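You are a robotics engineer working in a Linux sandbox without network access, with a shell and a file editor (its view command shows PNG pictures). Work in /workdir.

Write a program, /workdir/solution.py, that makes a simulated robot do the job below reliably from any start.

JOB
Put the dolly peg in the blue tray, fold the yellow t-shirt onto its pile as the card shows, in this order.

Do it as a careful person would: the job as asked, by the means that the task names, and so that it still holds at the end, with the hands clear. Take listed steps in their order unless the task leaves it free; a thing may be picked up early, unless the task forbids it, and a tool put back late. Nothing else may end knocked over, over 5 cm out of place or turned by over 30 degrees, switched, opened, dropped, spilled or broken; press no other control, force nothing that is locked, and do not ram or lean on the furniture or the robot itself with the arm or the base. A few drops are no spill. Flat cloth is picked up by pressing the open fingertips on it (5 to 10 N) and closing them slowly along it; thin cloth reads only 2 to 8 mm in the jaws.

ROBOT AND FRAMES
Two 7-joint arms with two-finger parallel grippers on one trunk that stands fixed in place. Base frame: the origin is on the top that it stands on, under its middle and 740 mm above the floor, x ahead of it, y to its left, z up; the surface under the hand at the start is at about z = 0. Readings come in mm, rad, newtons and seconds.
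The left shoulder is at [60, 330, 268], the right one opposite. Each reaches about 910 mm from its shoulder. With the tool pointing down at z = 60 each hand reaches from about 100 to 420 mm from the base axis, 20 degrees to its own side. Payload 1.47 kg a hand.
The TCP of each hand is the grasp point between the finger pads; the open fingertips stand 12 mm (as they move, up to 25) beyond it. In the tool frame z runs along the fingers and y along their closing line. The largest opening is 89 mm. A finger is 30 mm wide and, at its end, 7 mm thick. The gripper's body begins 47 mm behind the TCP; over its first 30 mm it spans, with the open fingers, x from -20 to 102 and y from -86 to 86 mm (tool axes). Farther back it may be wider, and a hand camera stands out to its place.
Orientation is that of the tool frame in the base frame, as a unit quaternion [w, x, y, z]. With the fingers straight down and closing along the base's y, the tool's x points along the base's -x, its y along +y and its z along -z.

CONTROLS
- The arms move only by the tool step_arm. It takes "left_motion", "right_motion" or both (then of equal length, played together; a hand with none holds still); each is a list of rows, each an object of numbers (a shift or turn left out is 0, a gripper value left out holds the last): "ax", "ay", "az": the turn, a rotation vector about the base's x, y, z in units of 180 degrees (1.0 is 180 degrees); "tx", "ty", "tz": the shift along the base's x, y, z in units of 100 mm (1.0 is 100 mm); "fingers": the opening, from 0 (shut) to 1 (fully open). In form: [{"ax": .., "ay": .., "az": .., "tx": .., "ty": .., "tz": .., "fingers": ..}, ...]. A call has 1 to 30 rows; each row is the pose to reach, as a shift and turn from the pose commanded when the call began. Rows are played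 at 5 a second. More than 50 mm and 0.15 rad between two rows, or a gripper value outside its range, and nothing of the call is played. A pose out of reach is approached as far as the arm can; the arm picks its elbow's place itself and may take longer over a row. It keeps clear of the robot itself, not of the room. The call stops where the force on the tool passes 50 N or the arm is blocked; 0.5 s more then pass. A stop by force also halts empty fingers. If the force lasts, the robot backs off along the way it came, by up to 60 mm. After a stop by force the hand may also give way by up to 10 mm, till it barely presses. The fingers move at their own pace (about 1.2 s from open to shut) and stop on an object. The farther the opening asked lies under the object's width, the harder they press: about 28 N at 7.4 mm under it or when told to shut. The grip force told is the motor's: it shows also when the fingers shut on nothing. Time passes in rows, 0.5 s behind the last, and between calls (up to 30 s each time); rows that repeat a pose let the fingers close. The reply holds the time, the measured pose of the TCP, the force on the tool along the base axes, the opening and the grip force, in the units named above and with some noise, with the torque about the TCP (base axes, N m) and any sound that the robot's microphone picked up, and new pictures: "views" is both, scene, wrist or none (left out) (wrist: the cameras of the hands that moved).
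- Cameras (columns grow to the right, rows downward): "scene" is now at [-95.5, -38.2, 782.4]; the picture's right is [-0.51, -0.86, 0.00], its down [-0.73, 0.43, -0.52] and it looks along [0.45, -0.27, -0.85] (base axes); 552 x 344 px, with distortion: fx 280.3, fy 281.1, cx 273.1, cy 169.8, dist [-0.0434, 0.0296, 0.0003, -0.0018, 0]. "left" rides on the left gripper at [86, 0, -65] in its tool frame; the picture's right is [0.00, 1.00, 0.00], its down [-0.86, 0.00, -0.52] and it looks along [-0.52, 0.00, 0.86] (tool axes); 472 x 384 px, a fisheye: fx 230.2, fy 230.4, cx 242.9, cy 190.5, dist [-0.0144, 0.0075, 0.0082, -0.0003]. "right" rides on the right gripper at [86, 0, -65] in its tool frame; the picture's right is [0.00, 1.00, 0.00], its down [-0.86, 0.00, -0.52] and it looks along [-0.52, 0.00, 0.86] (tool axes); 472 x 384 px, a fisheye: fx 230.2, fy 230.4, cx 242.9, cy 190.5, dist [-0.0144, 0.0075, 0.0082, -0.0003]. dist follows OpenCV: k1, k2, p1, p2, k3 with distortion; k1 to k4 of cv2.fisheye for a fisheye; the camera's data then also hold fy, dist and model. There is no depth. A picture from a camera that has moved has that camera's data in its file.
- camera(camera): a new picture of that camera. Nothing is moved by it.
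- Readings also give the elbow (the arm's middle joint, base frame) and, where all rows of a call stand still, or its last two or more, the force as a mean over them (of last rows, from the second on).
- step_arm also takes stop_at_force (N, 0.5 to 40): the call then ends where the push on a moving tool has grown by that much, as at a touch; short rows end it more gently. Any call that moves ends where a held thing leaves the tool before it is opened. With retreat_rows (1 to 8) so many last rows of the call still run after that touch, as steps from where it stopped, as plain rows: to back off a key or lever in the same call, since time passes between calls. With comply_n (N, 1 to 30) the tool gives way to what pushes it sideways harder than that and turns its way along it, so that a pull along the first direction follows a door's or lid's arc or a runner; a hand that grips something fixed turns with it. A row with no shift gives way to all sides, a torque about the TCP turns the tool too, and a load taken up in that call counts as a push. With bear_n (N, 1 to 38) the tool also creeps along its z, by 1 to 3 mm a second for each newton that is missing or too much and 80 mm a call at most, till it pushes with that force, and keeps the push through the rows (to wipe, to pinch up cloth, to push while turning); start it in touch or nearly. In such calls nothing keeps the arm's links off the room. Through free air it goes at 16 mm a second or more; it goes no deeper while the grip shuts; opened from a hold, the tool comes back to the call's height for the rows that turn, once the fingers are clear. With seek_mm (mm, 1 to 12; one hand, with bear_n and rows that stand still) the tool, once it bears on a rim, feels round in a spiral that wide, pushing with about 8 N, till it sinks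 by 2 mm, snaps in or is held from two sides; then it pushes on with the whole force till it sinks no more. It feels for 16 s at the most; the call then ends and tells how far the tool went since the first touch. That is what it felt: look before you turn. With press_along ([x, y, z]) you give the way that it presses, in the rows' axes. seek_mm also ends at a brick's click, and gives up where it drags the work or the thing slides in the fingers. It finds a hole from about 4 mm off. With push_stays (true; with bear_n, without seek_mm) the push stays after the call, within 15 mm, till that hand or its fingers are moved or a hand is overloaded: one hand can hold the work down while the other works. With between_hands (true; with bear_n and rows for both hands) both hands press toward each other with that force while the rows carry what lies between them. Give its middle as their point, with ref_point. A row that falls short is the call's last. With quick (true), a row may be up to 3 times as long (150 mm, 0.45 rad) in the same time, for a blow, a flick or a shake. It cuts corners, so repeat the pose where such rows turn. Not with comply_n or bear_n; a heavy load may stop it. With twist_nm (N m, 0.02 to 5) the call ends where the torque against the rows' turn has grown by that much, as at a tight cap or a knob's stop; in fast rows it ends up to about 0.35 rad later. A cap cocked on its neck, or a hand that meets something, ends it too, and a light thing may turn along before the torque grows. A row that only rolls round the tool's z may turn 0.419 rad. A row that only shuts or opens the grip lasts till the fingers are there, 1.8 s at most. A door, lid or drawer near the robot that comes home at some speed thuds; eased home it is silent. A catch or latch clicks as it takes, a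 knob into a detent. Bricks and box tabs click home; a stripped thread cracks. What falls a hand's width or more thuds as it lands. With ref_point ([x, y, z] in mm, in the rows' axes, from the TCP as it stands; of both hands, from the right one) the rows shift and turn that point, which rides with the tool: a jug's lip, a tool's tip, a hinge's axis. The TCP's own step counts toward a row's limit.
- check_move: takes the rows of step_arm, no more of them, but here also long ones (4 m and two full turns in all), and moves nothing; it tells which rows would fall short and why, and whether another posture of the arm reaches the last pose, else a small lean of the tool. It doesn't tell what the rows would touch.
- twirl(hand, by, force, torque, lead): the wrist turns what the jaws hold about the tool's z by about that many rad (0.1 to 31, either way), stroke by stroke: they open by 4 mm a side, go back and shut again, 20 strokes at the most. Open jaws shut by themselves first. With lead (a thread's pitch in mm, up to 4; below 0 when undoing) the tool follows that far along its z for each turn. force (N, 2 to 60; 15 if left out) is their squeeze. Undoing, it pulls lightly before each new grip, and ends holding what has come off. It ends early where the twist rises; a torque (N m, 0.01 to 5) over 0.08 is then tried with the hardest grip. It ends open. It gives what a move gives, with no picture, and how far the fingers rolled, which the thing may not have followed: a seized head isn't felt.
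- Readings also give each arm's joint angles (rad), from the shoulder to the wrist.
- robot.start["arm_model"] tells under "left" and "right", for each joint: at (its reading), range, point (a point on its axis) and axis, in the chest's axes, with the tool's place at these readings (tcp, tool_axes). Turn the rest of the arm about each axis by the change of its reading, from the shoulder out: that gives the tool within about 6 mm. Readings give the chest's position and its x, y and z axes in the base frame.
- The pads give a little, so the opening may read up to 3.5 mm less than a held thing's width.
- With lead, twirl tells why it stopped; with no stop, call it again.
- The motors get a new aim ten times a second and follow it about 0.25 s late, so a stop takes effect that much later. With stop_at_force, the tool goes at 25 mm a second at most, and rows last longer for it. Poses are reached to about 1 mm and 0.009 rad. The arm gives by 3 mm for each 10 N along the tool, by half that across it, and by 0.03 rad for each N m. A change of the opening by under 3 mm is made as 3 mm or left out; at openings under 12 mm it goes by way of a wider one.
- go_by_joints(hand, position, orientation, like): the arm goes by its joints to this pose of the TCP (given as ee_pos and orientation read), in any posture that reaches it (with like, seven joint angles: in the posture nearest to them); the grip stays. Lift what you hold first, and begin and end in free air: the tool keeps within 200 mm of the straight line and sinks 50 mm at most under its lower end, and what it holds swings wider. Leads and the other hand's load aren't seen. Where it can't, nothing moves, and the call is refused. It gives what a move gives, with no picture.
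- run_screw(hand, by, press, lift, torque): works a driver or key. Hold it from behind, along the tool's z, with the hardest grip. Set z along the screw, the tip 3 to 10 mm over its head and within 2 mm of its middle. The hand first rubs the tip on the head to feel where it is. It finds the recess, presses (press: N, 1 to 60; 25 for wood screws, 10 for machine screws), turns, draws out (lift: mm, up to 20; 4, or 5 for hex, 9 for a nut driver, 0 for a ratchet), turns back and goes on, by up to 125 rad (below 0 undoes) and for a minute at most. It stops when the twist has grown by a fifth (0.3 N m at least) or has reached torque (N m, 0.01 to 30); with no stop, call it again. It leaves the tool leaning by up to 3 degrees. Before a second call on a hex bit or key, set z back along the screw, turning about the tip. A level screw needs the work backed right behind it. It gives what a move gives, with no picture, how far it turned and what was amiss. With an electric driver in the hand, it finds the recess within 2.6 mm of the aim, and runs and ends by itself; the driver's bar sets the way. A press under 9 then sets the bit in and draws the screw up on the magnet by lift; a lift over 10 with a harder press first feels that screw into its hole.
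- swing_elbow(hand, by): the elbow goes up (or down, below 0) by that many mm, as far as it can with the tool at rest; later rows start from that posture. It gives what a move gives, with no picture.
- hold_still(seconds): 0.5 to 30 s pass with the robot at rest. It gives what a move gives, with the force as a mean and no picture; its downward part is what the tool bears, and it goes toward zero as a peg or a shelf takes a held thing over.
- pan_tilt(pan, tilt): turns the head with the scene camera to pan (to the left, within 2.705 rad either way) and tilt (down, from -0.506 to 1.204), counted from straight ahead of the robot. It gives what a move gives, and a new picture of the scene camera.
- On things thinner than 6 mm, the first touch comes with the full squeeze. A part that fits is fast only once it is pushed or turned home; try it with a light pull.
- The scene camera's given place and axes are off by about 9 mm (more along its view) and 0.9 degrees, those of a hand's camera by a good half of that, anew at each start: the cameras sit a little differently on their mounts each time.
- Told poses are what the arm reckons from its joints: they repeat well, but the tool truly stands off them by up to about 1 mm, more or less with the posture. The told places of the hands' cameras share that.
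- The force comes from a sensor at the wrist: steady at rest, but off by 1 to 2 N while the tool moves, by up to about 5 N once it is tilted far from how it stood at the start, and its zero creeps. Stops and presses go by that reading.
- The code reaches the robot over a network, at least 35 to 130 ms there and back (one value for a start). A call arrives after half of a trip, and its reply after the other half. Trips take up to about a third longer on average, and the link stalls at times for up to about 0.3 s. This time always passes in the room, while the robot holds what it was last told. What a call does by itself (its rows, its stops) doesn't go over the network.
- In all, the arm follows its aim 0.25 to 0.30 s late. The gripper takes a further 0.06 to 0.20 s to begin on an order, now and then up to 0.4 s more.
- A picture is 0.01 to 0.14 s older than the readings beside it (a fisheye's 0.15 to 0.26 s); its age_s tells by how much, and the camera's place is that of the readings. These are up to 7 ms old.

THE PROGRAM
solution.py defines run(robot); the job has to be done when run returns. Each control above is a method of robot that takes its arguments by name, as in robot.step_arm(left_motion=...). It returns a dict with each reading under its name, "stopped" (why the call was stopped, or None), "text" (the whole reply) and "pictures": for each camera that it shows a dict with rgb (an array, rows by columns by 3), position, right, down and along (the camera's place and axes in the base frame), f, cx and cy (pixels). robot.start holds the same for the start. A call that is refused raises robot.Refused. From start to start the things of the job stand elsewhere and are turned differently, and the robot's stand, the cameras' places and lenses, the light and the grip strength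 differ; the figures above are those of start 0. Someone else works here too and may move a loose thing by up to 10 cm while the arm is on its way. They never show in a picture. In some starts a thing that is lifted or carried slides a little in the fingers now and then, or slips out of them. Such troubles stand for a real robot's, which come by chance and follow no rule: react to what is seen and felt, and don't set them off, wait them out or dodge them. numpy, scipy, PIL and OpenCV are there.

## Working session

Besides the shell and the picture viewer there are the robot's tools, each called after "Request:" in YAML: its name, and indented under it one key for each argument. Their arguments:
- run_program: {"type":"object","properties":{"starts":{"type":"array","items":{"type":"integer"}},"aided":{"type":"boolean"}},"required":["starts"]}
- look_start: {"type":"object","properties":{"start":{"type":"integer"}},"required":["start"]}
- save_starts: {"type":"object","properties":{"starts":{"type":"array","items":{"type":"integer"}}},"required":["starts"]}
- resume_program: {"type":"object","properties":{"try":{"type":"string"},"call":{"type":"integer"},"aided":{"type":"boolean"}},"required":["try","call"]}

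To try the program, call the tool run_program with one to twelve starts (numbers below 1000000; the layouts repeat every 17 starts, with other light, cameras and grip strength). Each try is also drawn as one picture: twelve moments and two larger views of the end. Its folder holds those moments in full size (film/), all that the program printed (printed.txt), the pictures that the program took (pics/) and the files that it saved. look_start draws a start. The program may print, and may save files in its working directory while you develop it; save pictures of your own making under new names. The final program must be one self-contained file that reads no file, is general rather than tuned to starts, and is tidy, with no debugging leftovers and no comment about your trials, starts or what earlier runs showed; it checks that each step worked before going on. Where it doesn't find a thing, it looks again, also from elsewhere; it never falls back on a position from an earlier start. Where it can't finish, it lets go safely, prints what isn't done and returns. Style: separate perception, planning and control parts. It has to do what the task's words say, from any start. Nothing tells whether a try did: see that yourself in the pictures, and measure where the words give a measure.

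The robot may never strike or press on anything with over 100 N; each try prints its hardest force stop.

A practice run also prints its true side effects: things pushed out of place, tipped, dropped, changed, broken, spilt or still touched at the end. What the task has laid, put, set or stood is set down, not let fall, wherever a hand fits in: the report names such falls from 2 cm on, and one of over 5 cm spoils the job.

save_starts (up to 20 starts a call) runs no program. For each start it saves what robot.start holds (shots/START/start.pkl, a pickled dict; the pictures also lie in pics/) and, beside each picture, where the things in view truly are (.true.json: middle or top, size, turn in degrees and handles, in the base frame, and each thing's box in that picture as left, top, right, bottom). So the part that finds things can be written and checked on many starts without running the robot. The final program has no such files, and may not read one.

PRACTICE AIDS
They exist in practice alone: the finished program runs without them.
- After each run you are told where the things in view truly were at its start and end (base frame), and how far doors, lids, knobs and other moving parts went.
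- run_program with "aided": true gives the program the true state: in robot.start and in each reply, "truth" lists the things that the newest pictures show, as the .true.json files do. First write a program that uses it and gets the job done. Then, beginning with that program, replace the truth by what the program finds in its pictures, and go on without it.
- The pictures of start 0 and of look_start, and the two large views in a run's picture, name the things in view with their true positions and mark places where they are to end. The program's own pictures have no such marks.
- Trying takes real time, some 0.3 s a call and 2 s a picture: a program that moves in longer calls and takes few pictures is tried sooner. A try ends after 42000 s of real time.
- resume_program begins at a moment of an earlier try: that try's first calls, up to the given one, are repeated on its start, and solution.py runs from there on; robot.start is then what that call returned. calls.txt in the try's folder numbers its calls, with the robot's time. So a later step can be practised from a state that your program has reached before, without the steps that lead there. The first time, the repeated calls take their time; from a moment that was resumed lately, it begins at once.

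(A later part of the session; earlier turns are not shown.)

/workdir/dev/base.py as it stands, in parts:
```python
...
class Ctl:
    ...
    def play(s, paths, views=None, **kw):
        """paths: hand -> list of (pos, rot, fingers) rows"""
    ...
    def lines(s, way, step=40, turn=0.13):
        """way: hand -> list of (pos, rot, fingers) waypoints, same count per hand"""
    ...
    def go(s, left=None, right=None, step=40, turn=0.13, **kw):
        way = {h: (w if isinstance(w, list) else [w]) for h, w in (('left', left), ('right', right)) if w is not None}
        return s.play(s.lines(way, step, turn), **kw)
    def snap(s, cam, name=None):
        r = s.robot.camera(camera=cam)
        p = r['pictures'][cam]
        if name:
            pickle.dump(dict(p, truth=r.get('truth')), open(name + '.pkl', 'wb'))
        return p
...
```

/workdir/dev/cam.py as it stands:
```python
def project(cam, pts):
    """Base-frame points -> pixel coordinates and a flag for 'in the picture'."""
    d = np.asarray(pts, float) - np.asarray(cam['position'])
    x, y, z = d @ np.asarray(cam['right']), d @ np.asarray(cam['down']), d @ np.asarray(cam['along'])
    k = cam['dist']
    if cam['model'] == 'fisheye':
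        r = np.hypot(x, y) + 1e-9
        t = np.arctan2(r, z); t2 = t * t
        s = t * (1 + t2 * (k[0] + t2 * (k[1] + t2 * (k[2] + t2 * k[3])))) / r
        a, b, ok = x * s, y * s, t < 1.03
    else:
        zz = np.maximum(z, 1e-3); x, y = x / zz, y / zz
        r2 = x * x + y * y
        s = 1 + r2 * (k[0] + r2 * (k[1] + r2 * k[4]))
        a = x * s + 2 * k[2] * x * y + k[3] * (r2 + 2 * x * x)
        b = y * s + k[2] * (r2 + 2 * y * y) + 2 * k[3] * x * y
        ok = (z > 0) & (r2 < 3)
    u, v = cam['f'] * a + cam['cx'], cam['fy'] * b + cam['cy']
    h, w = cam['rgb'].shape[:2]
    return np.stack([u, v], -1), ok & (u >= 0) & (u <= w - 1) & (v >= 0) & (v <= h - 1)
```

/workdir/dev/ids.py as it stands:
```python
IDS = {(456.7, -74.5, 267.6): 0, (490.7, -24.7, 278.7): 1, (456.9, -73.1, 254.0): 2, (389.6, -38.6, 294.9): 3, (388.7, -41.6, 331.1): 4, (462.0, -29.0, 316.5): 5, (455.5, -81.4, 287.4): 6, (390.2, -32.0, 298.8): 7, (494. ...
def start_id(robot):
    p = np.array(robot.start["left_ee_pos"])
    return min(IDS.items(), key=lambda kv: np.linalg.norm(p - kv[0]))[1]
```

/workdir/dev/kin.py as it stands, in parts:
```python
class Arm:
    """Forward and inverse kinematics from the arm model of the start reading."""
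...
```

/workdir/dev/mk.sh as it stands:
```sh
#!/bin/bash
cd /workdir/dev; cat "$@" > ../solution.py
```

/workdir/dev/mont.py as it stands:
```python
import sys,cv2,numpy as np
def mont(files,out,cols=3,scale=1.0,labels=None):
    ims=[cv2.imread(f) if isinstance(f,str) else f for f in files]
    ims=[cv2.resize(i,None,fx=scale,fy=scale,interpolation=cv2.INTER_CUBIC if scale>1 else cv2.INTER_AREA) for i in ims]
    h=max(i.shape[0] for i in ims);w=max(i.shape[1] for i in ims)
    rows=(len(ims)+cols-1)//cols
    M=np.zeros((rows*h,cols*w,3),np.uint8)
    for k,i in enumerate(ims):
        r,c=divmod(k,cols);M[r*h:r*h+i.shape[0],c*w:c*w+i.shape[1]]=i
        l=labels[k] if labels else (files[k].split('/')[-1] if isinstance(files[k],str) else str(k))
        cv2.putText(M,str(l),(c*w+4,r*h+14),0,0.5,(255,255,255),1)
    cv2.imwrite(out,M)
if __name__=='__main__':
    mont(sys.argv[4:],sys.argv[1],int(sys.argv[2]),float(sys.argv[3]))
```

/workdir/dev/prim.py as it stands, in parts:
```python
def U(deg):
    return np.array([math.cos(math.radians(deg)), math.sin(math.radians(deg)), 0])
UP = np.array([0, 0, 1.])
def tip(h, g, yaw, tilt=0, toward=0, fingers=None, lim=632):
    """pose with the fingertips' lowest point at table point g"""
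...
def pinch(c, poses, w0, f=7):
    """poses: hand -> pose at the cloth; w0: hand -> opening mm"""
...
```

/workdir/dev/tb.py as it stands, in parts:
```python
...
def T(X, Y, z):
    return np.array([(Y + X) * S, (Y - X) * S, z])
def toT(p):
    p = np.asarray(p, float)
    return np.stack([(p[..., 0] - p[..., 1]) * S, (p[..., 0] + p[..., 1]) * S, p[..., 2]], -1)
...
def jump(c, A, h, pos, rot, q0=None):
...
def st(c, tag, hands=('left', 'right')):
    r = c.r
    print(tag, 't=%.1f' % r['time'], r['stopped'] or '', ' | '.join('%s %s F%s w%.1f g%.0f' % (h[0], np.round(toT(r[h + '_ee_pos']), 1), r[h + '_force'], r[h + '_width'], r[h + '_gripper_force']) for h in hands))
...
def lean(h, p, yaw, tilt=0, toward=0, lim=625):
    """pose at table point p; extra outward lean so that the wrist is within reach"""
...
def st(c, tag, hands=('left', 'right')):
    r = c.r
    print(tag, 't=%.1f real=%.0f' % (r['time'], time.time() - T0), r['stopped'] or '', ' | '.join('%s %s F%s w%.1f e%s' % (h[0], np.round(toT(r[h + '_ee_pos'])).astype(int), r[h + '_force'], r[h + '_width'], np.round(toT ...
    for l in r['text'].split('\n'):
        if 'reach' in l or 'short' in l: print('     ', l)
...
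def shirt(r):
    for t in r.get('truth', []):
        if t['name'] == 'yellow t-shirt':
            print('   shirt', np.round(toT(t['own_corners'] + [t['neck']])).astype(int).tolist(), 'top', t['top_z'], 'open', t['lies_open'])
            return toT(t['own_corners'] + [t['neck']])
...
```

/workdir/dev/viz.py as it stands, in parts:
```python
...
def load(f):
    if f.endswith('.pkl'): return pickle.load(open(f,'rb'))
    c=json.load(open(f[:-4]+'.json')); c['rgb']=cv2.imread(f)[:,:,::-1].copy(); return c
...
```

View /workdir/dev/m1.png

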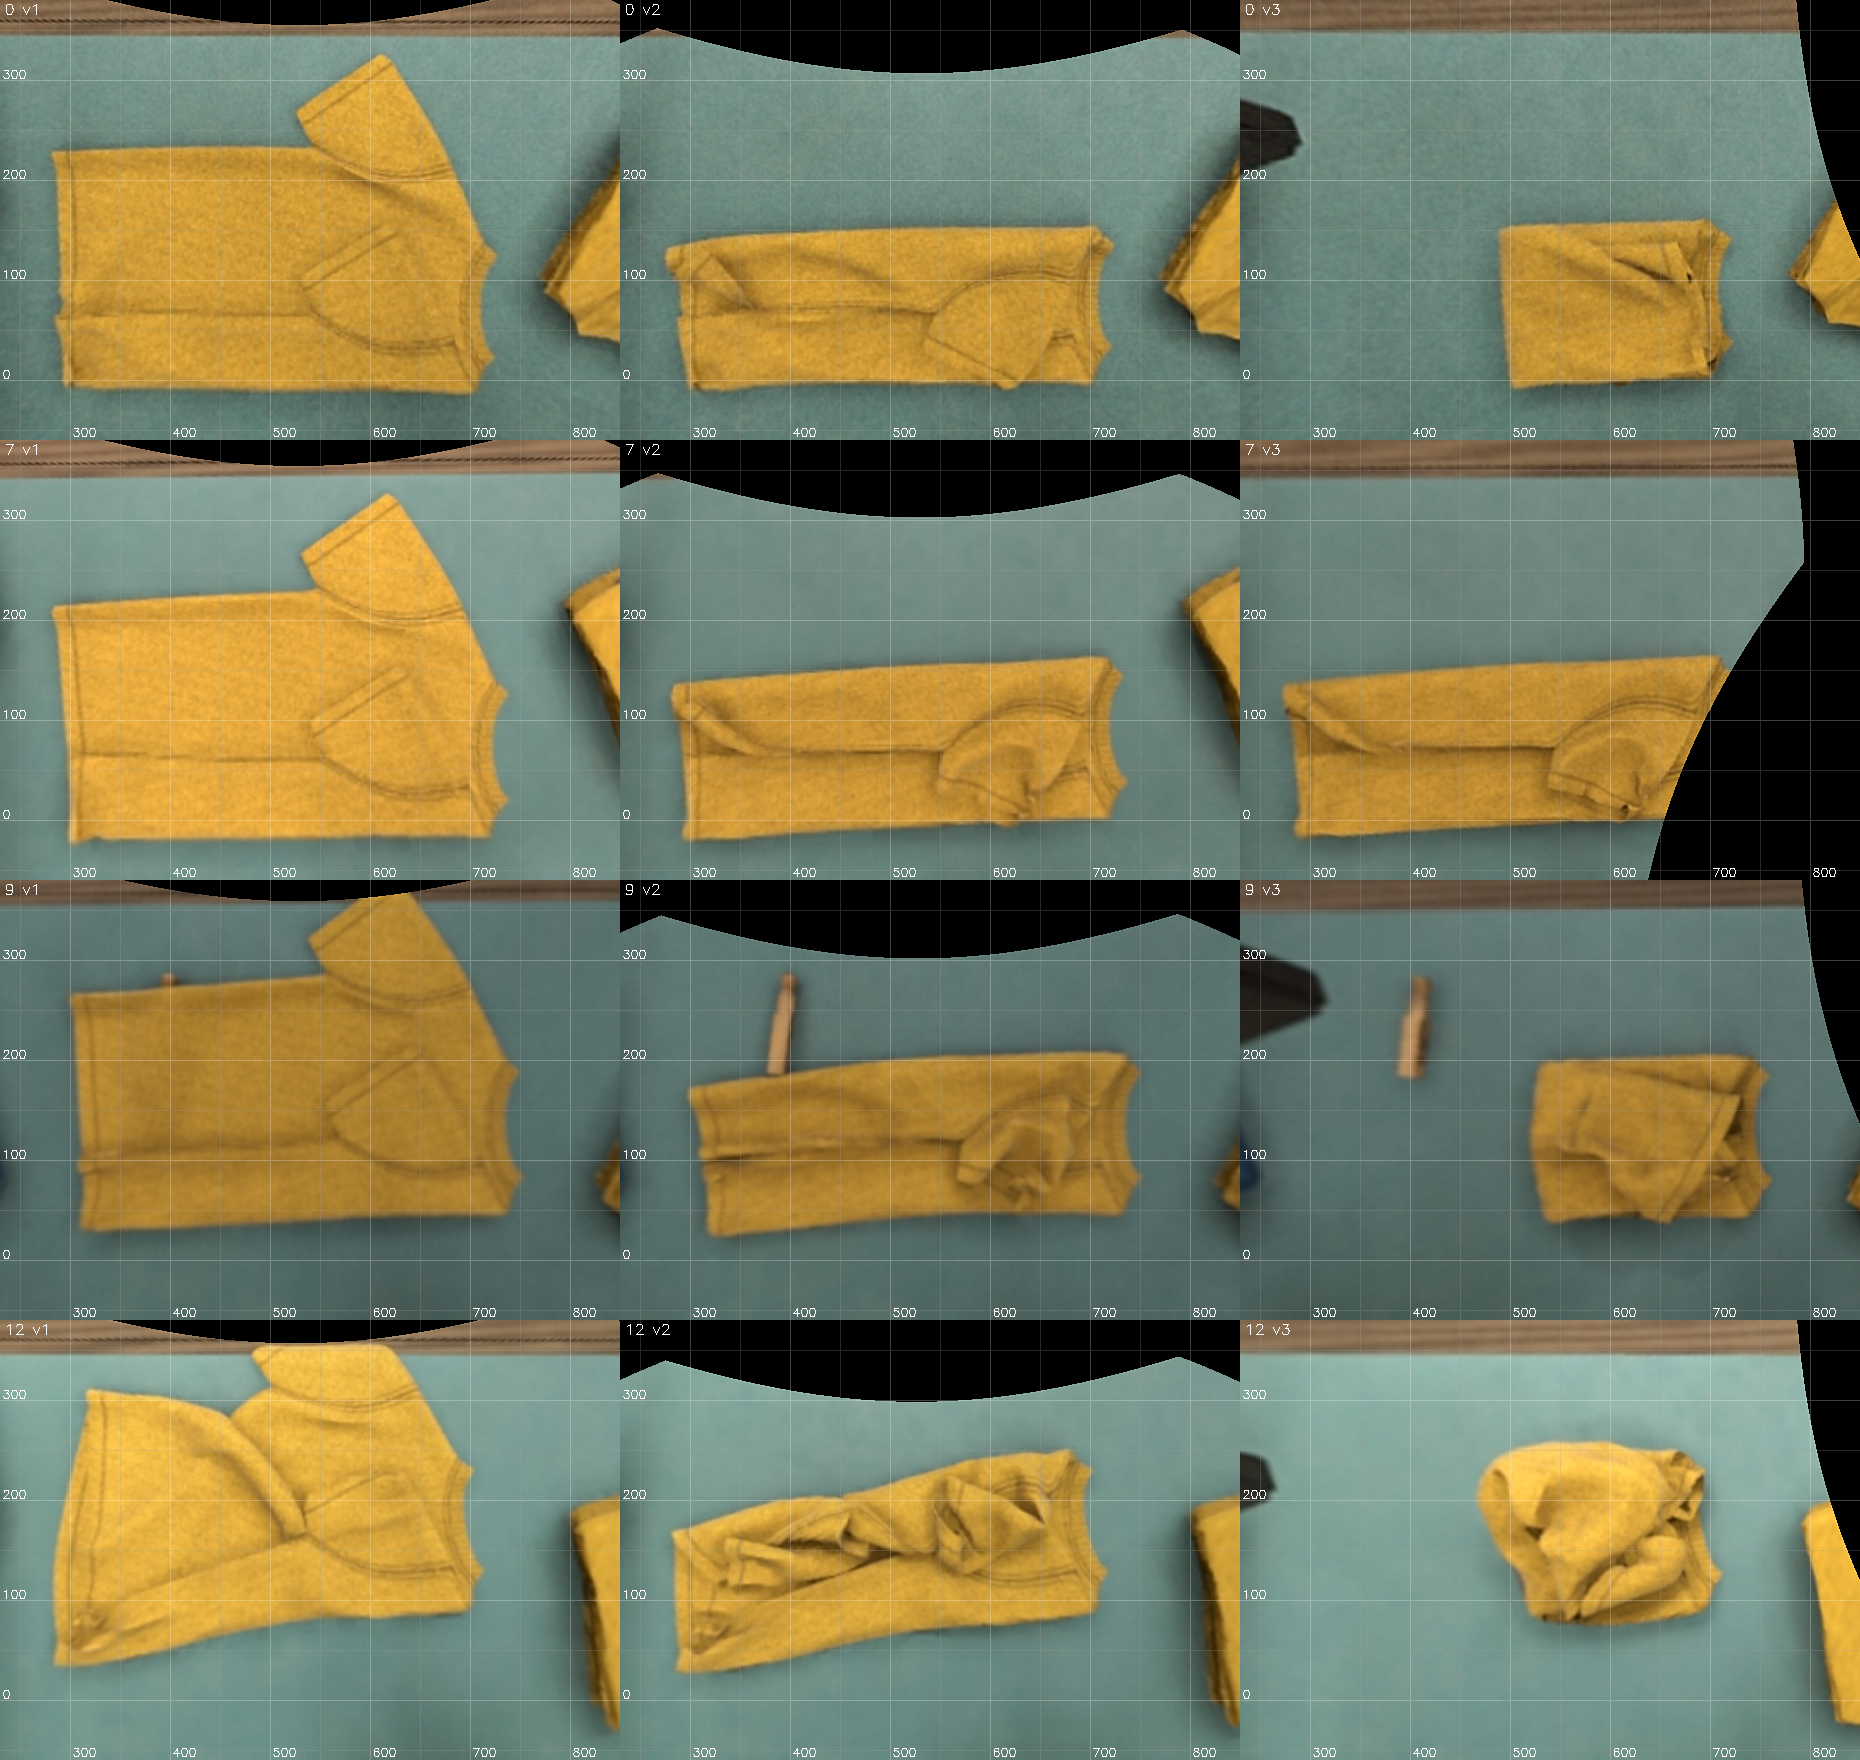

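```bash
cd /workdir/dev; python3 -c "
from viz import *
f=[x for x in sorted(glob.glob('../runs/007_start0/pics/*scene.png')) if '/000' not in x]
ims=[cv2.imread(x) for x in f]
ims.append(load('../runs/007_start0/v4.pkl')['rgb'][:,:,::-1].copy())
ims.append(cv2.imread([x for x in sorted(glob.glob('../runs/007_start9/pics/*scene.png'))][2]))
ims.append(cv2.imread([x for x in sorted(glob.glob('../runs/007_start7/pics/*scene.png'))][3]))
mont(ims,'m1.png',3,1.0)
"; cut -c1-250 ../runs/007_start7/printed.txt | head -24
```

```text
   shirt [[617, 315, 2], [284, 316, 2], [198, -31, 3], [703, -31, 3], [450, -119, 2]] top 8.0 open 1.0
peg t=12.8 real=29  r [146 230  32] F[0.3, -0.3, 0.1] w15.7 e[291 -55 533]
R 2 pile [905.09667992 149.90663761  31.        ] 296.0
pinched t=34.7 real=386  l [554 301  28] F[-1.5, -1.3, 7.3] w5.6 e[ 94 288 352] | r [540 -82  27] F[0.5, 0.9, 6.9] w5.6 e[ 291 -190  565]
  !! left err 8.9 None
key t=40.1 real=512  l [306 418 348] F[0.9, -0.7, -0.2] w3.1 e[-110  287  554] | r [682 398 354] F[-0.8, 0.5, 0.3] w3.6 e[404 -18 473]
   shirt [[292, 469, 305], [291, 392, 87], [639, 392, 2], [633, 416, 183], [721, 400, 255]] top 345.0 open 0.17
key t=44.9 real=684  l [308  14  36] F[0.9, 0.2, 2.3] w3.1 e[ -6 170 476] | r [686 -15  28] F[0.3, 0.4, 2.9] w3.6 e[ 432 -309  492]
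   shirt [[290, 68, 9], [283, 221, 2], [625, 322, 1], [631, 149, 7], [719, 73, 2]] top 21.0 open 0.73
  !! left err 58.4 stopped in row 5 (right hand): the arm was blocked (forearm on something outside); the commanded pose is now the measured one
  !! right err 62.5 stopped in row 5 (right hand): the arm was blocked (forearm on something outside); the commanded pose is now the measured one
v1 t=51.3 real=794  
   shirt [[297, 74, 10], [283, 219, 2], [625, 322, 1], [631, 150, 6], [718, 74, 2]] top 21.0 open 0.74
axis 2.697215094606494 [290.65432368  53.38700304   0.        ]
pinched t=65.7 real=1069  l [304 206  27] F[-1.5, -0.8, 7.9] w5.6 e[-25 255 514] | r [602 309  27] F[0.1, -1.2, 6.4] w2.5 e[335  38 448]
side2 t=70.7 real=1190  l [305  69  29] F[0.4, 0.1, 0.9] w3.1 e[-10  98 424] | r [615  -4  32] F[-0.5, -0.1, 1.2] w2.0 e[359 -93 537]
  !! left err 67.2 None
  !! right err 62.3 None
v2 t=76.5 real=1288  
   shirt [[293, 71, 10], [314, 130, 33], [630, 16, 26], [626, 153, 17], [716, 93, 2]] top 38.0 open 0.46
  !! right err 11.0 stopped in row 20 (right hand): the arm was blocked (forearm on something outside); the commanded pose is now the measured one
  !! left err 255.3 stopped in row 2 (right hand): the arm was blocked (forearm on something outside); the commanded pose is now the measured one
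  !! right err 227.6 stopped in row 2 (right hand): the arm was blocked (forearm on something outside); the commanded pose is now the measured one
pinched t=88.0 real=1315  l [202 325 110] F[0.1, 0.2, 0.1] w0.0 e[-155  291  563] | r [480  25 144] F[0.4, -0.1, 0.5] w0.0 e[ 289 -319  536]
```

View /workdir/dev/m1.png

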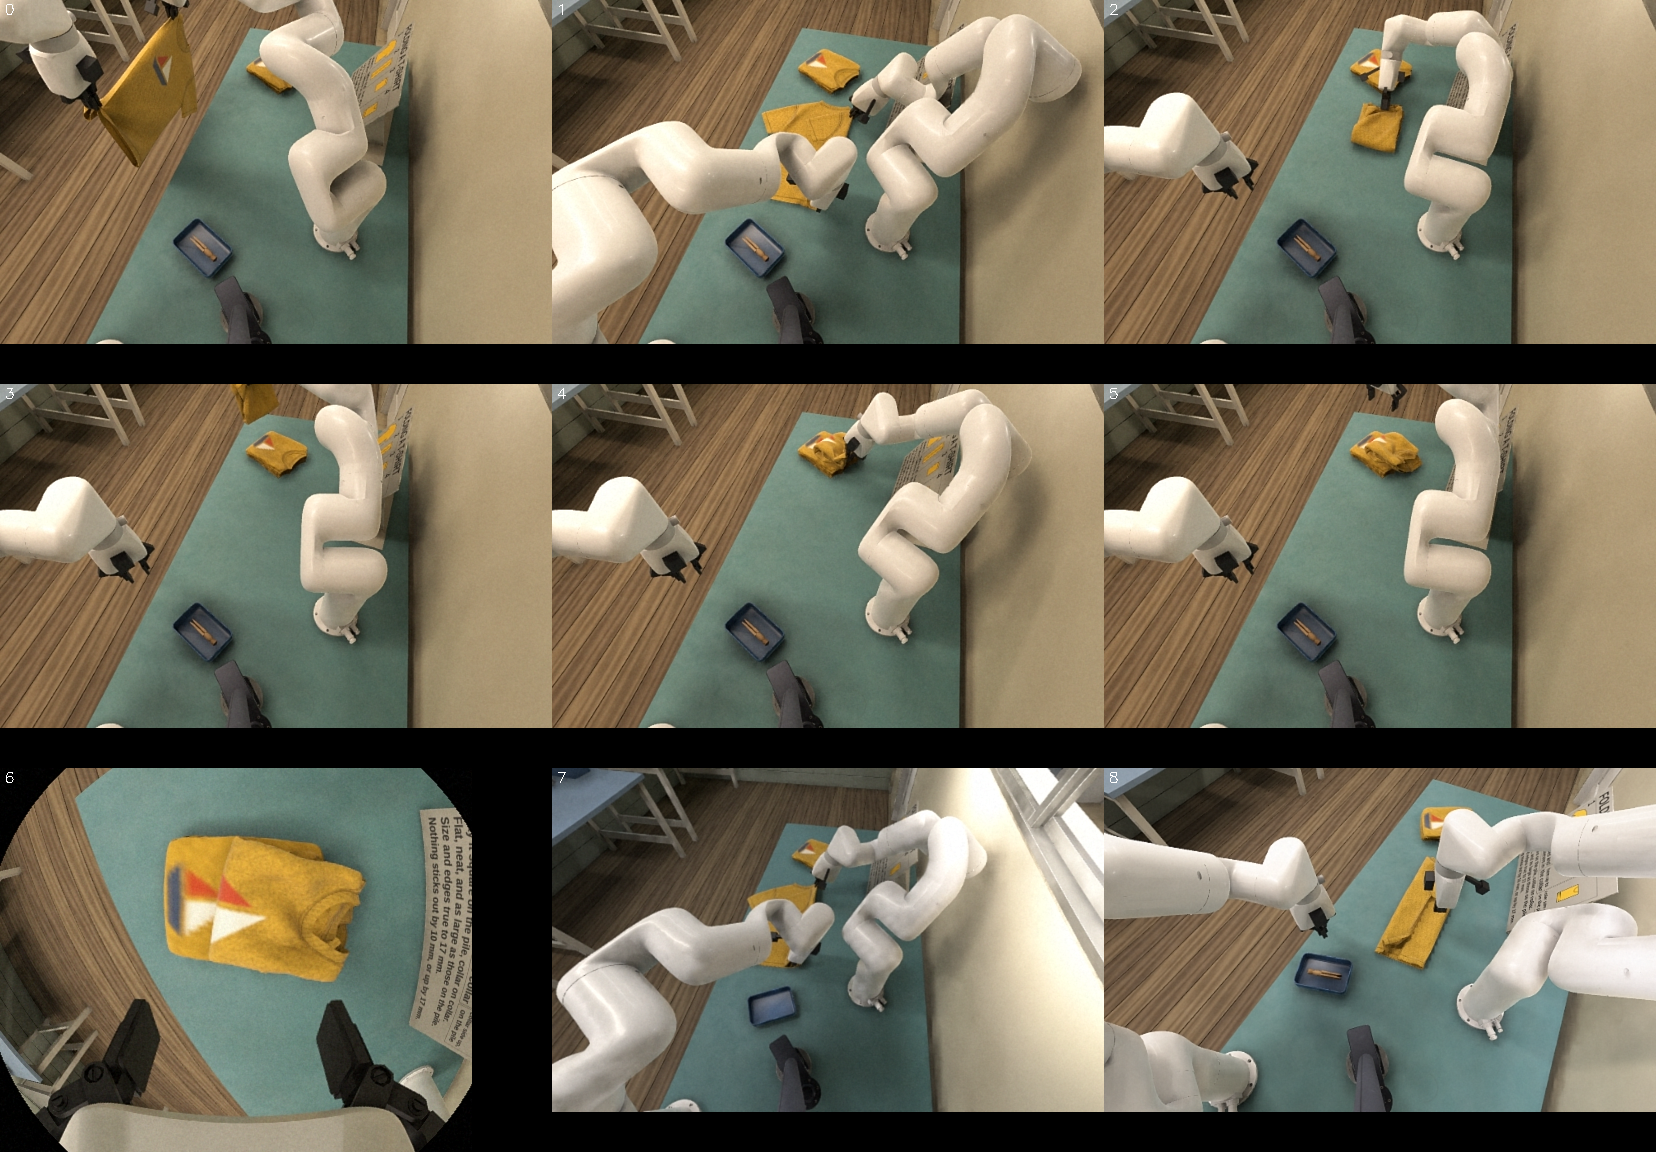

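```bash
cd /workdir/dev; cat > quiet.py <<'E'
import builtins
_LOG = open('log.txt', 'w')
def print(*a, **k):
    k.pop('flush', None); builtins.print(*a, file=_LOG, flush=True, **k)
E
cat > e5.py <<'E'
# g, theta, phi, open, sweep, height, crosswise
V = [(16, 6, 40, 14, 45, 6, 0), (16, 6, 0, 14, 45, 6, 0), (24, 6, 40, 14, 50, 6, 0), (24, 6, 0, 14, 50, 6, 0),
     (24, 6, 20, 14, 50, 9, 0), (24, 6, 20, 30, 60, 6, 0), (16, 6, 20, 30, 60, 9, 0), (12, 8, 20, 14, 40, 6, 0),
     (20, 6, 40, 24, 50, 6, 1), (20, 6, 0, 24, 50, 8, 1), (16, 0, 20, 14, 45, 20, 0)]
STARTS = [0, 7, 8, 12, 13, 2, 3, 4, 5, 6, 9]
def dry(robot, c, R, L):
    log = []
    def run_path(way):
        rows = c.lines(way, 30, 0.1)
        n = len(next(iter(rows.values())))
        for i in range(0, n, 3):
            part = {h: p[i:i + 3] for h, p in rows.items()}
            q0 = {h: c.r[h + '_joint angles'] for h in part}
            c.play(part)
            log.append({h: (q0[h], [(p[0], p[1].as_quat()) for p in part[h]], c.r[h + '_joint angles'], c.r['text']) for h in part})
            if c.r['stopped']: return
    c.go(left=lean('left', (250, 380, 280), 90), right=lean('right', (600, 100, 290), 90))
    for yaw0, pts in ((180, [(700, 150, 150, 180), (400, 250, 120, 180), (700, 100, 300, 180), (600, 200, 150, 260), (600, 200, 150, 130), (600, 200, 150, 180)]),
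                      (270, [(540, -40, 100, 270), (520, 40, 230, 280), (620, 250, 350, 320), (690, 400, 340, 350), (690, 100, 120, 350), (690, 0, 100, 350)]),
                      (100, [(330, 150, 100, 110), (250, 170, 150, 110), (350, 150, 250, 110), (560, 150, 100, 110)])):
        jump(c, R, 'right', *lean('right', (600, 150, 200), yaw0))
        run_path({'right': [lean('right', p[:3], p[3]) for p in pts]})
    c.go(right=lean('right', (700, 100, 250), 110))
    jump(c, L, 'left', *lean('left', (430, 300, 150), 180))
    run_path({'left': [lean('left', p[:3], p[3]) for p in [(600, 300, 100, 180), (470, 340, 220, 190), (330, 420, 340, 260), (310, 130, 100, 270), (310, 20, 100, 270), (310, 250, 100, 180), (200, 330, 150, 180)]]})
    pickle.dump(log, open('ik.pkl', 'wb'))
def edge_pinch(c, spots):
    poses, w0 = {}, {}
    for h, (edge, out, g, th, yaw) in spots.items():
        w = g + 6; w0[h] = w
        p = tip(h, np.array(edge) + U(out) * (6 - w / 2) + UP * (1 + w / 2 * math.sin(math.radians(th))), yaw, th, out + 180)
        poses[h] = p
    pinch(c, poses, w0)
def fold(c, spots, r, phi, op, sweep, ht, name):
    way = {}; rows = {}
    for h, (g, move, yaw) in spots.items():
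        way[h] = [tip(h, np.array(g) + U(move) * r * (1 - math.cos(math.radians(ph))) + UP * (0.75 * r * math.sin(math.radians(ph)) + ht * ph / 180), yaw, phi * max(0, ph - 30) / 150, move + 180) for ph in (25, 55, 90, 125, 155, 180)]
    c.go(**way, step=25); st(c, 'folded')
    for h in spots: c.snap(h, name + '_held_' + h)
    for h, (g, move, yaw) in spots.items():
        v = T(*U(move)); lift = (op / 2) * math.sin(math.radians(phi))
        rows[h] = [(c.pos[h] + v * d + UP * (z + lift * k), c.rot[h], op / 89) for d, z, k in ((.5, 0, .3), (1, 0, .6), (3, 0, 1), (sweep * .25, 0, 1), (sweep * .5, 0, 1), (sweep * .75, 0, 1), (sweep, 2, 1), (sweep + 5, 25, 1), (sweep + 5, 70, 1))]
    c.play(rows)
def run(robot):
    c = Ctl(robot)
    R = Arm(robot.start, 'right'); L = Arm(robot.start, 'left')
    sid = start_id(robot)
    if sid == 1: return dry(robot, c, R, L)
    g, th, phi, op, sweep, ht, cross = v = V[STARTS.index(sid)]
    print(v)
    k = shirt(robot.start); cx = (k[0, 0] + k[1, 0]) / 2
    c.go(left=lean('left', (250, 380, 280), 90), right=lean('right', (600, 100, 290), 90), step=48, turn=.145)
    yl, yr = (270, 270) if cross else (180, 180)
    jump(c, L, 'left', *lean('left', (cx - 150, 300, 100), yl))
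    jump(c, R, 'right', *lean('right', (cx + 150, 300, 100), yr))
    if cross:
        edge_pinch(c, {'left': ((cx - 165, 302, 0), 180, g, th, yl), 'right': ((cx + 165, 302, 0), 0, g, th, yr)})
    else:
        edge_pinch(c, {'left': ((cx - 152, 316, 0), 90, g, th, yl), 'right': ((cx + 152, 316, 0), 90, g, th, yr)})
    for h in ('left', 'right'): c.snap(h, 'hem_pinch_' + h)
    here = {h: toT(c.pos[h] + c.rot[h].apply([0, 0, 24.])) * [1, 1, 0] for h in ('left', 'right')}
    fold(c, {'left': (here['left'], -90, yl), 'right': (here['right'], -90, yr)}, 62, phi, op, sweep, ht, 'hem')
    c.go(left=tip('left', (cx - 170, 300, 150), yl, fingers=.6), right=tip('right', (cx + 130, 260, 150), yr, fingers=.6), step=48)
    robot.hold_still(seconds=.5)
    for h in ('left', 'right'): c.snap(h, 'hem_done_' + h)
    shirt(robot.camera(camera='scene'))
    # sleeve tip
    out = -16 if not cross else -60
    yaw = 270 + out
    jump(c, R, 'right', *lean('right', (cx + 240, -10, 100), yaw))
    e = (cx + 254, -20, 0) if not cross else (cx + 238, -30, 0)
    edge_pinch(c, {'right': (e, out, g + 4, th, yaw)})
    c.snap('right', 'slv_pinch')
    here = toT(c.pos['right'] + c.rot['right'].apply([0, 0, 24.])) * [1, 1, 0]
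    fold(c, {'right': (here, 160, yaw)}, 62, phi, op, sweep, ht, 'slv')
    c.go(right=tip('right', (cx + 150, 0, 150), yaw, fingers=.6), step=48)
    robot.hold_still(seconds=.5)
    c.snap('right', 'slv_done'); shirt(robot.camera(camera='scene'))
E
./mk.sh base.py quiet.py kin.py tb.py ids.py prim.py e5.py; python3 -m py_compile ../solution.py
```

```text
(no output)
```

Request:
run_program:
  starts: [0,7,8,12,13,2,3,4,5,6,9,1]
  aided: true

```text
start 0: the program ran to its end; ended at 56 s after 27 calls; force stops 0; side effects: none; picture: runs/008_start0/film.png
truly, at the start (base frame, mm): dolly peg middle [642.0, -356.0, 8.0], turned -111.0 degrees; dolly tray top [206.0, 18.0, 4.0], turned 109.0 degrees; yellow t-shirt middle [377.0, -259.0, 2.0], its own corners (two of the hem, then the upper outer ends) [[659.0, -213.0, 2.0], [424.0, 22.0, 2.0], [118.0, -162.0, 3.0], [475.0, -519.0, 3.0]], the middle of its top edge [234.0, -402.0, 2.0], 100% lying open; folding card middle [363.0, -704.0, 133.0], turned 128.0 degrees; blue tray middle [206.0, 18.0, 15.0], turned 109.0 degrees; folded yellow t-shirt middle [725.0, -537.0, 31.0], turned 108.0 degrees; folded yellow t-shirt middle [733.0, -542.0, 10.0], turned 106.0 degrees
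truly, at the end (base frame, mm): dolly peg middle [642.0, -356.0, 8.0], turned -111.0 degrees; dolly tray top [206.0, 18.0, 4.0], turned 109.0 degrees; yellow t-shirt middle [362.0, -271.0, 5.0], its own corners (two of the hem, then the upper outer ends) [[532.0, -329.0, 17.0], [307.0, -112.0, 16.0], [117.0, -181.0, 2.0], [414.0, -363.0, 15.0]], the middle of its top edge [245.0, -416.0, 2.0], 74% lying open; blue tray middle [206.0, 18.0, 15.0], turned 109.0 degrees; folding card middle [363.0, -704.0, 133.0], turned 128.0 degrees; folded yellow t-shirt middle [725.0, -537.0, 31.0], turned 108.0 degrees; folded yellow t-shirt middle [733.0, -542.0, 10.0], turned 106.0 degrees

start 7: the program ran to its end; ended at 51 s after 27 calls; force stops 0; side effects: none; picture: runs/008_start7/film.png
truly, at the start (base frame, mm): dolly peg middle [662.0, -327.0, 8.0], turned -173.0 degrees; dolly tray top [266.0, 59.0, 4.0], turned 153.0 degrees; yellow t-shirt middle [377.0, -259.0, 2.0], its own corners (two of the hem, then the upper outer ends) [[659.0, -213.0, 2.0], [424.0, 23.0, 2.0], [118.0, -162.0, 3.0], [475.0, -519.0, 3.0]], the middle of its top edge [234.0, -402.0, 2.0], 100% lying open; blue tray middle [266.0, 59.0, 15.0], turned 153.0 degrees; folding card middle [360.0, -714.0, 133.0], turned 143.0 degrees; folded yellow t-shirt middle [746.0, -534.0, 31.0], turned 161.0 degrees; folded yellow t-shirt middle [748.0, -531.0, 10.0], turned 159.0 degrees
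truly, at the end (base frame, mm): dolly peg middle [662.0, -327.0, 8.0], turned -173.0 degrees; dolly tray top [266.0, 59.0, 4.0], turned 153.0 degrees; yellow t-shirt middle [364.0, -269.0, 5.0], its own corners (two of the hem, then the upper outer ends) [[535.0, -329.0, 10.0], [303.0, -110.0, 15.0], [119.0, -182.0, 2.0], [416.0, -351.0, 13.0]], the middle of its top edge [251.0, -414.0, 2.0], 73% lying open; blue tray middle [266.0, 59.0, 15.0], turned 153.0 degrees; folding card middle [360.0, -714.0, 133.0], turned 143.0 degrees; folded yellow t-shirt middle [746.0, -534.0, 31.0], turned 161.0 degrees; folded yellow t-shirt middle [748.0, -531.0, 10.0], turned 159.0 degrees

start 8: the program ran to its end; ended at 47 s after 27 calls; force stops 0; side effects: none; picture: runs/008_start8/film.png
truly, at the start (base frame, mm): dolly peg middle [634.0, -295.0, 8.0], turned 58.0 degrees; dolly tray top [236.0, -4.0, 4.0], turned 171.0 degrees; yellow t-shirt middle [377.0, -259.0, 2.0], its own corners (two of the hem, then the upper outer ends) [[659.0, -213.0, 2.0], [424.0, 22.0, 2.0], [118.0, -162.0, 3.0], [475.0, -519.0, 3.0]], the middle of its top edge [234.0, -402.0, 2.0], 100% lying open; folding card middle [358.0, -735.0, 133.0], turned 129.0 degrees; blue tray middle [236.0, -4.0, 15.0], turned 171.0 degrees; folded yellow t-shirt middle [682.0, -572.0, 31.0], turned 137.0 degrees; folded yellow t-shirt middle [685.0, -573.0, 10.0], turned 134.0 degrees
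truly, at the end (base frame, mm): dolly peg middle [634.0, -295.0, 8.0], turned 58.0 degrees; dolly tray top [236.0, -4.0, 4.0], turned 171.0 degrees; yellow t-shirt middle [358.0, -272.0, 5.0], its own corners (two of the hem, then the upper outer ends) [[521.0, -337.0, 19.0], [302.0, -122.0, 21.0], [120.0, -178.0, 2.0], [405.0, -347.0, 14.0]], the middle of its top edge [245.0, -413.0, 2.0], 70% lying open; blue tray middle [236.0, -4.0, 15.0], turned 171.0 degrees; folding card middle [358.0, -735.0, 133.0], turned 129.0 degrees; folded yellow t-shirt middle [682.0, -572.0, 31.0], turned 137.0 degrees; folded yellow t-shirt middle [685.0, -573.0, 10.0], turned 134.0 degrees

start 12: the program ran to its end; ended at 46 s after 27 calls; force stops 0; side effects: none; picture: runs/008_start12/film.png
truly, at the start (base frame, mm): dolly peg middle [639.0, -313.0, 8.0], turned -111.0 degrees; dolly tray top [217.0, 12.0, 4.0], turned 113.0 degrees; yellow t-shirt middle [377.0, -259.0, 2.0], its own corners (two of the hem, then the upper outer ends) [[659.0, -213.0, 2.0], [424.0, 22.0, 2.0], [118.0, -162.0, 3.0], [475.0, -519.0, 3.0]], the middle of its top edge [234.0, -402.0, 2.0], 100% lying open; folding card middle [316.0, -659.0, 133.0], turned 134.0 degrees; blue tray middle [217.0, 12.0, 15.0], turned 113.0 degrees; folded yellow t-shirt middle [698.0, -562.0, 31.0], turned 147.0 degrees
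truly, at the end (base frame, mm): dolly peg middle [639.0, -313.0, 8.0], turned -111.0 degrees; dolly tray top [217.0, 12.0, 4.0], turned 113.0 degrees; yellow t-shirt middle [359.0, -269.0, 6.0], its own corners (two of the hem, then the upper outer ends) [[523.0, -339.0, 20.0], [300.0, -119.0, 15.0], [119.0, -177.0, 2.0], [401.0, -344.0, 15.0]], the middle of its top edge [246.0, -411.0, 2.0], 69% lying open; blue tray middle [217.0, 12.0, 15.0], turned 113.0 degrees; folding card middle [316.0, -659.0, 133.0], turned 134.0 degrees; folded yellow t-shirt middle [698.0, -562.0, 31.0], turned 147.0 degrees; folded yellow t-shirt middle [705.0, -568.0, 10.0], turned 144.0 degrees

start 13: the program ran to its end; ended at 45 s after 27 calls; force stops 0; side effects: none; picture: runs/008_start13/film.png
truly, at the start (base frame, mm): dolly peg middle [600.0, -334.0, 8.0], turned -145.0 degrees; dolly tray top [236.0, 24.0, 4.0], turned 117.0 degrees; yellow t-shirt middle [377.0, -259.0, 2.0], its own corners (two of the hem, then the upper outer ends) [[659.0, -213.0, 2.0], [424.0, 22.0, 2.0], [118.0, -162.0, 3.0], [475.0, -519.0, 3.0]], the middle of its top edge [234.0, -402.0, 2.0], 100% lying open; folding card middle [370.0, -722.0, 133.0], turned 133.0 degrees; blue tray middle [236.0, 24.0, 15.0], turned 117.0 degrees; folded yellow t-shirt middle [708.0, -550.0, 31.0], turned 103.0 degrees; folded yellow t-shirt middle [715.0, -554.0, 10.0], turned 100.0 degrees
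truly, at the end (base frame, mm): dolly peg middle [600.0, -334.0, 8.0], turned -145.0 degrees; dolly tray top [236.0, 24.0, 4.0], turned 117.0 degrees; yellow t-shirt middle [375.0, -273.0, 5.0], its own corners (two of the hem, then the upper outer ends) [[543.0, -333.0, 16.0], [332.0, -93.0, 12.0], [127.0, -172.0, 2.0], [422.0, -378.0, 13.0]], the middle of its top edge [250.0, -409.0, 2.0], 79% lying open; blue tray middle [236.0, 24.0, 15.0], turned 117.0 degrees; folding card middle [370.0, -722.0, 133.0], turned 133.0 degrees; folded yellow t-shirt middle [708.0, -550.0, 31.0], turned 103.0 degrees; folded yellow t-shirt middle [715.0, -554.0, 10.0], turned 100.0 degrees

start 2: the program ran to its end; ended at 47 s after 27 calls; force stops 0; side effects: none; picture: runs/008_start2/film.png
truly, at the start (base frame, mm): dolly peg middle [711.0, -318.0, 8.0], turned -131.0 degrees; dolly tray top [211.0, -72.0, 4.0], turned 130.0 degrees; yellow t-shirt middle [413.0, -294.0, 2.0], its own corners (two of the hem, then the upper outer ends) [[694.0, -248.0, 2.0], [459.0, -13.0, 2.0], [153.0, -197.0, 3.0], [510.0, -554.0, 3.0]], the middle of its top edge [269.0, -438.0, 2.0], 100% lying open; folding card middle [452.0, -780.0, 133.0], turned 129.0 degrees; blue tray middle [211.0, -72.0, 15.0], turned 130.0 degrees; folded yellow t-shirt middle [687.0, -603.0, 31.0], turned 130.0 degrees; folded yellow t-shirt middle [687.0, -601.0, 10.0], turned 127.0 degrees
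truly, at the end (base frame, mm): dolly peg middle [711.0, -318.0, 8.0], turned -131.0 degrees; dolly tray top [211.0, -72.0, 4.0], turned 130.0 degrees; yellow t-shirt middle [391.0, -307.0, 7.0], its own corners (two of the hem, then the upper outer ends) [[547.0, -374.0, 23.0], [329.0, -169.0, 16.0], [156.0, -220.0, 2.0], [443.0, -373.0, 20.0]], the middle of its top edge [288.0, -447.0, 11.0], 62% lying open; blue tray middle [211.0, -72.0, 15.0], turned 130.0 degrees; folded yellow t-shirt middle [687.0, -603.0, 31.0], turned 130.0 degrees; folded yellow t-shirt middle [687.0, -601.0, 10.0], turned 127.0 degrees; folding card middle [452.0, -780.0, 133.0], turned 129.0 degrees

start 3: the program ran to its end; ended at 50 s after 27 calls; force stops 0; side effects: none; picture: runs/008_start3/film.png
truly, at the start (base frame, mm): dolly peg middle [622.0, -398.0, 8.0], turned -128.0 degrees; dolly tray top [297.0, 28.0, 4.0], turned 142.0 degrees; yellow t-shirt middle [413.0, -294.0, 2.0], its own corners (two of the hem, then the upper outer ends) [[694.0, -248.0, 2.0], [459.0, -13.0, 2.0], [153.0, -197.0, 3.0], [510.0, -554.0, 3.0]], the middle of its top edge [269.0, -438.0, 2.0], 100% lying open; blue tray middle [297.0, 28.0, 15.0], turned 142.0 degrees; folded yellow t-shirt middle [735.0, -554.0, 31.0], turned 130.0 degrees; folding card middle [478.0, -796.0, 133.0], turned 123.0 degrees; folded yellow t-shirt middle [735.0, -552.0, 10.0], turned 127.0 degrees
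truly, at the end (base frame, mm): dolly peg middle [622.0, -398.0, 8.0], turned -128.0 degrees; dolly tray top [297.0, 28.0, 4.0], turned 142.0 degrees; yellow t-shirt middle [407.0, -297.0, 6.0], its own corners (two of the hem, then the upper outer ends) [[558.0, -383.0, 13.0], [373.0, -128.0, 13.0], [165.0, -204.0, 2.0], [454.0, -372.0, 15.0]], the middle of its top edge [289.0, -439.0, 2.0], 70% lying open; blue tray middle [297.0, 28.0, 15.0], turned 142.0 degrees; folded yellow t-shirt middle [735.0, -554.0, 31.0], turned 130.0 degrees; folded yellow t-shirt middle [735.0, -552.0, 10.0], turned 127.0 degrees; folding card middle [478.0, -796.0, 133.0], turned 123.0 degrees

start 4: the program ran to its end; ended at 46 s after 27 calls; force stops 0; side effects: none; picture: runs/008_start4/film.png
truly, at the start (base frame, mm): dolly peg middle [665.0, -393.0, 8.0], turned -126.0 degrees; dolly tray top [212.0, -28.0, 4.0], turned 141.0 degrees; yellow t-shirt middle [413.0, -294.0, 2.0], its own corners (two of the hem, then the upper outer ends) [[694.0, -248.0, 2.0], [459.0, -13.0, 2.0], [153.0, -197.0, 3.0], [510.0, -554.0, 3.0]], the middle of its top edge [269.0, -438.0, 2.0], 100% lying open; folding card middle [465.0, -758.0, 133.0], turned 134.0 degrees; blue tray middle [212.0, -28.0, 15.0], turned 141.0 degrees
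truly, at the end (base frame, mm): dolly peg middle [665.0, -393.0, 8.0], turned -126.0 degrees; dolly tray top [212.0, -28.0, 4.0], turned 141.0 degrees; yellow t-shirt middle [397.0, -303.0, 5.0], its own corners (two of the hem, then the upper outer ends) [[571.0, -365.0, 11.0], [347.0, -136.0, 15.0], [153.0, -210.0, 1.0], [451.0, -401.0, 13.0]], the middle of its top edge [278.0, -446.0, 2.0], 74% lying open; blue tray middle [212.0, -28.0, 15.0], turned 141.0 degrees; folding card middle [465.0, -758.0, 133.0], turned 134.0 degrees; folded yellow t-shirt middle [797.0, -512.0, 31.0], turned 135.0 degrees; folded yellow t-shirt middle [800.0, -513.0, 10.0], turned 133.0 degrees

start 5: the program ran to its end; ended at 54 s after 27 calls; force stops 0; side effects: none; picture: runs/008_start5/film.png
truly, at the start (base frame, mm): dolly peg middle [650.0, -437.0, 8.0], turned -120.0 degrees; dolly tray top [205.0, -67.0, 4.0], turned 133.0 degrees; yellow t-shirt middle [413.0, -294.0, 2.0], its own corners (two of the hem, then the upper outer ends) [[694.0, -248.0, 2.0], [459.0, -13.0, 2.0], [153.0, -197.0, 3.0], [510.0, -554.0, 3.0]], the middle of its top edge [269.0, -438.0, 2.0], 100% lying open; folding card middle [341.0, -692.0, 133.0], turned 134.0 degrees; blue tray middle [205.0, -67.0, 15.0], turned 133.0 degrees
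truly, at the end (base frame, mm): dolly peg middle [650.0, -437.0, 8.0], turned -120.0 degrees; dolly tray top [205.0, -67.0, 4.0], turned 133.0 degrees; yellow t-shirt middle [402.0, -297.0, 6.0], its own corners (two of the hem, then the upper outer ends) [[575.0, -351.0, 32.0], [390.0, -106.0, 23.0], [164.0, -195.0, 2.0], [451.0, -380.0, 38.0]], the middle of its top edge [277.0, -436.0, 2.0], 69% lying open; folding card middle [341.0, -692.0, 133.0], turned 134.0 degrees; blue tray middle [205.0, -67.0, 15.0], turned 133.0 degrees; folded yellow t-shirt middle [760.0, -553.0, 31.0], turned 152.0 degrees; folded yellow t-shirt middle [767.0, -557.0, 10.0], turned 149.0 degrees

start 6: the program ran to its end; ended at 48 s after 27 calls; force stops 0; side effects: none; picture: runs/008_start6/film.png
truly, at the start (base frame, mm): dolly peg middle [729.0, -387.0, 8.0], turned -127.0 degrees; dolly tray top [202.0, -37.0, 4.0], turned 167.0 degrees; yellow t-shirt middle [413.0, -294.0, 2.0], its own corners (two of the hem, then the upper outer ends) [[694.0, -248.0, 2.0], [459.0, -13.0, 2.0], [153.0, -197.0, 3.0], [510.0, -554.0, 3.0]], the middle of its top edge [269.0, -438.0, 2.0], 100% lying open; folding card middle [468.0, -789.0, 133.0], turned 139.0 degrees; blue tray middle [202.0, -37.0, 15.0], turned 167.0 degrees; folded yellow t-shirt middle [752.0, -619.0, 31.0], turned 163.0 degrees; folded yellow t-shirt middle [753.0, -616.0, 10.0], turned 160.0 degrees
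truly, at the end (base frame, mm): dolly peg middle [729.0, -387.0, 8.0], turned -127.0 degrees; dolly tray top [202.0, -37.0, 4.0], turned 167.0 degrees; yellow t-shirt middle [397.0, -300.0, 8.0], its own corners (two of the hem, then the upper outer ends) [[569.0, -359.0, 24.0], [472.0, -85.0, 12.0], [164.0, -195.0, 2.0], [438.0, -390.0, 30.0]], the middle of its top edge [276.0, -438.0, 2.0], 69% lying open; blue tray middle [202.0, -37.0, 15.0], turned 167.0 degrees; folding card middle [468.0, -789.0, 133.0], turned 139.0 degrees; folded yellow t-shirt middle [752.0, -619.0, 31.0], turned 163.0 degrees; folded yellow t-shirt middle [753.0, -616.0, 10.0], turned 160.0 degrees

start 9: the program ran to its end; ended at 44 s after 27 calls; force stops 0; side effects: none; picture: runs/008_start9/film.png
truly, at the start (base frame, mm): dolly peg middle [630.0, -435.0, 8.0], turned -126.0 degrees; dolly tray top [198.0, -33.0, 4.0], turned 161.0 degrees; yellow t-shirt middle [413.0, -294.0, 2.0], its own corners (two of the hem, then the upper outer ends) [[694.0, -248.0, 2.0], [459.0, -13.0, 2.0], [153.0, -197.0, 3.0], [510.0, -554.0, 3.0]], the middle of its top edge [269.0, -438.0, 2.0], 100% lying open; folding card middle [429.0, -807.0, 133.0], turned 131.0 degrees; folded yellow t-shirt middle [739.0, -597.0, 31.0], turned 111.0 degrees; blue tray middle [198.0, -33.0, 15.0], turned 161.0 degrees; folded yellow t-shirt middle [746.0, -602.0, 10.0], turned 108.0 degrees
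truly, at the end (base frame, mm): dolly peg middle [630.0, -435.0, 8.0], turned -126.0 degrees; dolly tray top [198.0, -33.0, 4.0], turned 161.0 degrees; yellow t-shirt middle [415.0, -305.0, 4.0], its own corners (two of the hem, then the upper outer ends) [[596.0, -349.0, 16.0], [373.0, -129.0, 13.0], [164.0, -208.0, 2.0], [466.0, -432.0, 13.0]], the middle of its top edge [286.0, -445.0, 2.0], 83% lying open; blue tray middle [198.0, -33.0, 15.0], turned 161.0 degrees; folded yellow t-shirt middle [739.0, -597.0, 31.0], turned 111.0 degrees; folding card middle [429.0, -807.0, 133.0], turned 131.0 degrees; folded yellow t-shirt middle [746.0, -602.0, 10.0], turned 108.0 degrees

start 1: the program ran to its end; ended at 113 s after 79 calls; force stops 0; side effects: none; picture: runs/008_start1/film.png
truly, at the start (base frame, mm): dolly peg middle [668.0, -346.0, 8.0], turned 178.0 degrees; dolly tray top [348.0, -30.0, 4.0], turned 130.0 degrees; yellow t-shirt middle [413.0, -294.0, 2.0], its own corners (two of the hem, then the upper outer ends) [[694.0, -248.0, 2.0], [459.0, -13.0, 2.0], [153.0, -197.0, 3.0], [510.0, -554.0, 3.0]], the middle of its top edge [269.0, -438.0, 2.0], 100% lying open; blue tray middle [348.0, -30.0, 15.0], turned 130.0 degrees; folding card middle [314.0, -692.0, 133.0], turned 138.0 degrees
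truly, at the end (base frame, mm): dolly peg middle [668.0, -346.0, 8.0], turned 178.0 degrees; dolly tray top [348.0, -30.0, 4.0], turned 130.0 degrees; yellow t-shirt middle [413.0, -294.0, 2.0], its own corners (two of the hem, then the upper outer ends) [[694.0, -248.0, 2.0], [459.0, -13.0, 2.0], [153.0, -197.0, 3.0], [510.0, -554.0, 3.0]], the middle of its top edge [269.0, -438.0, 2.0], 100% lying open; blue tray middle [348.0, -30.0, 15.0], turned 130.0 degrees; folded yellow t-shirt middle [725.0, -583.0, 31.0], turned 122.0 degrees; folded yellow t-shirt middle [727.0, -583.0, 10.0], turned 119.0 degrees; folding card middle [314.0, -692.0, 133.0], turned 138.0 degrees
```

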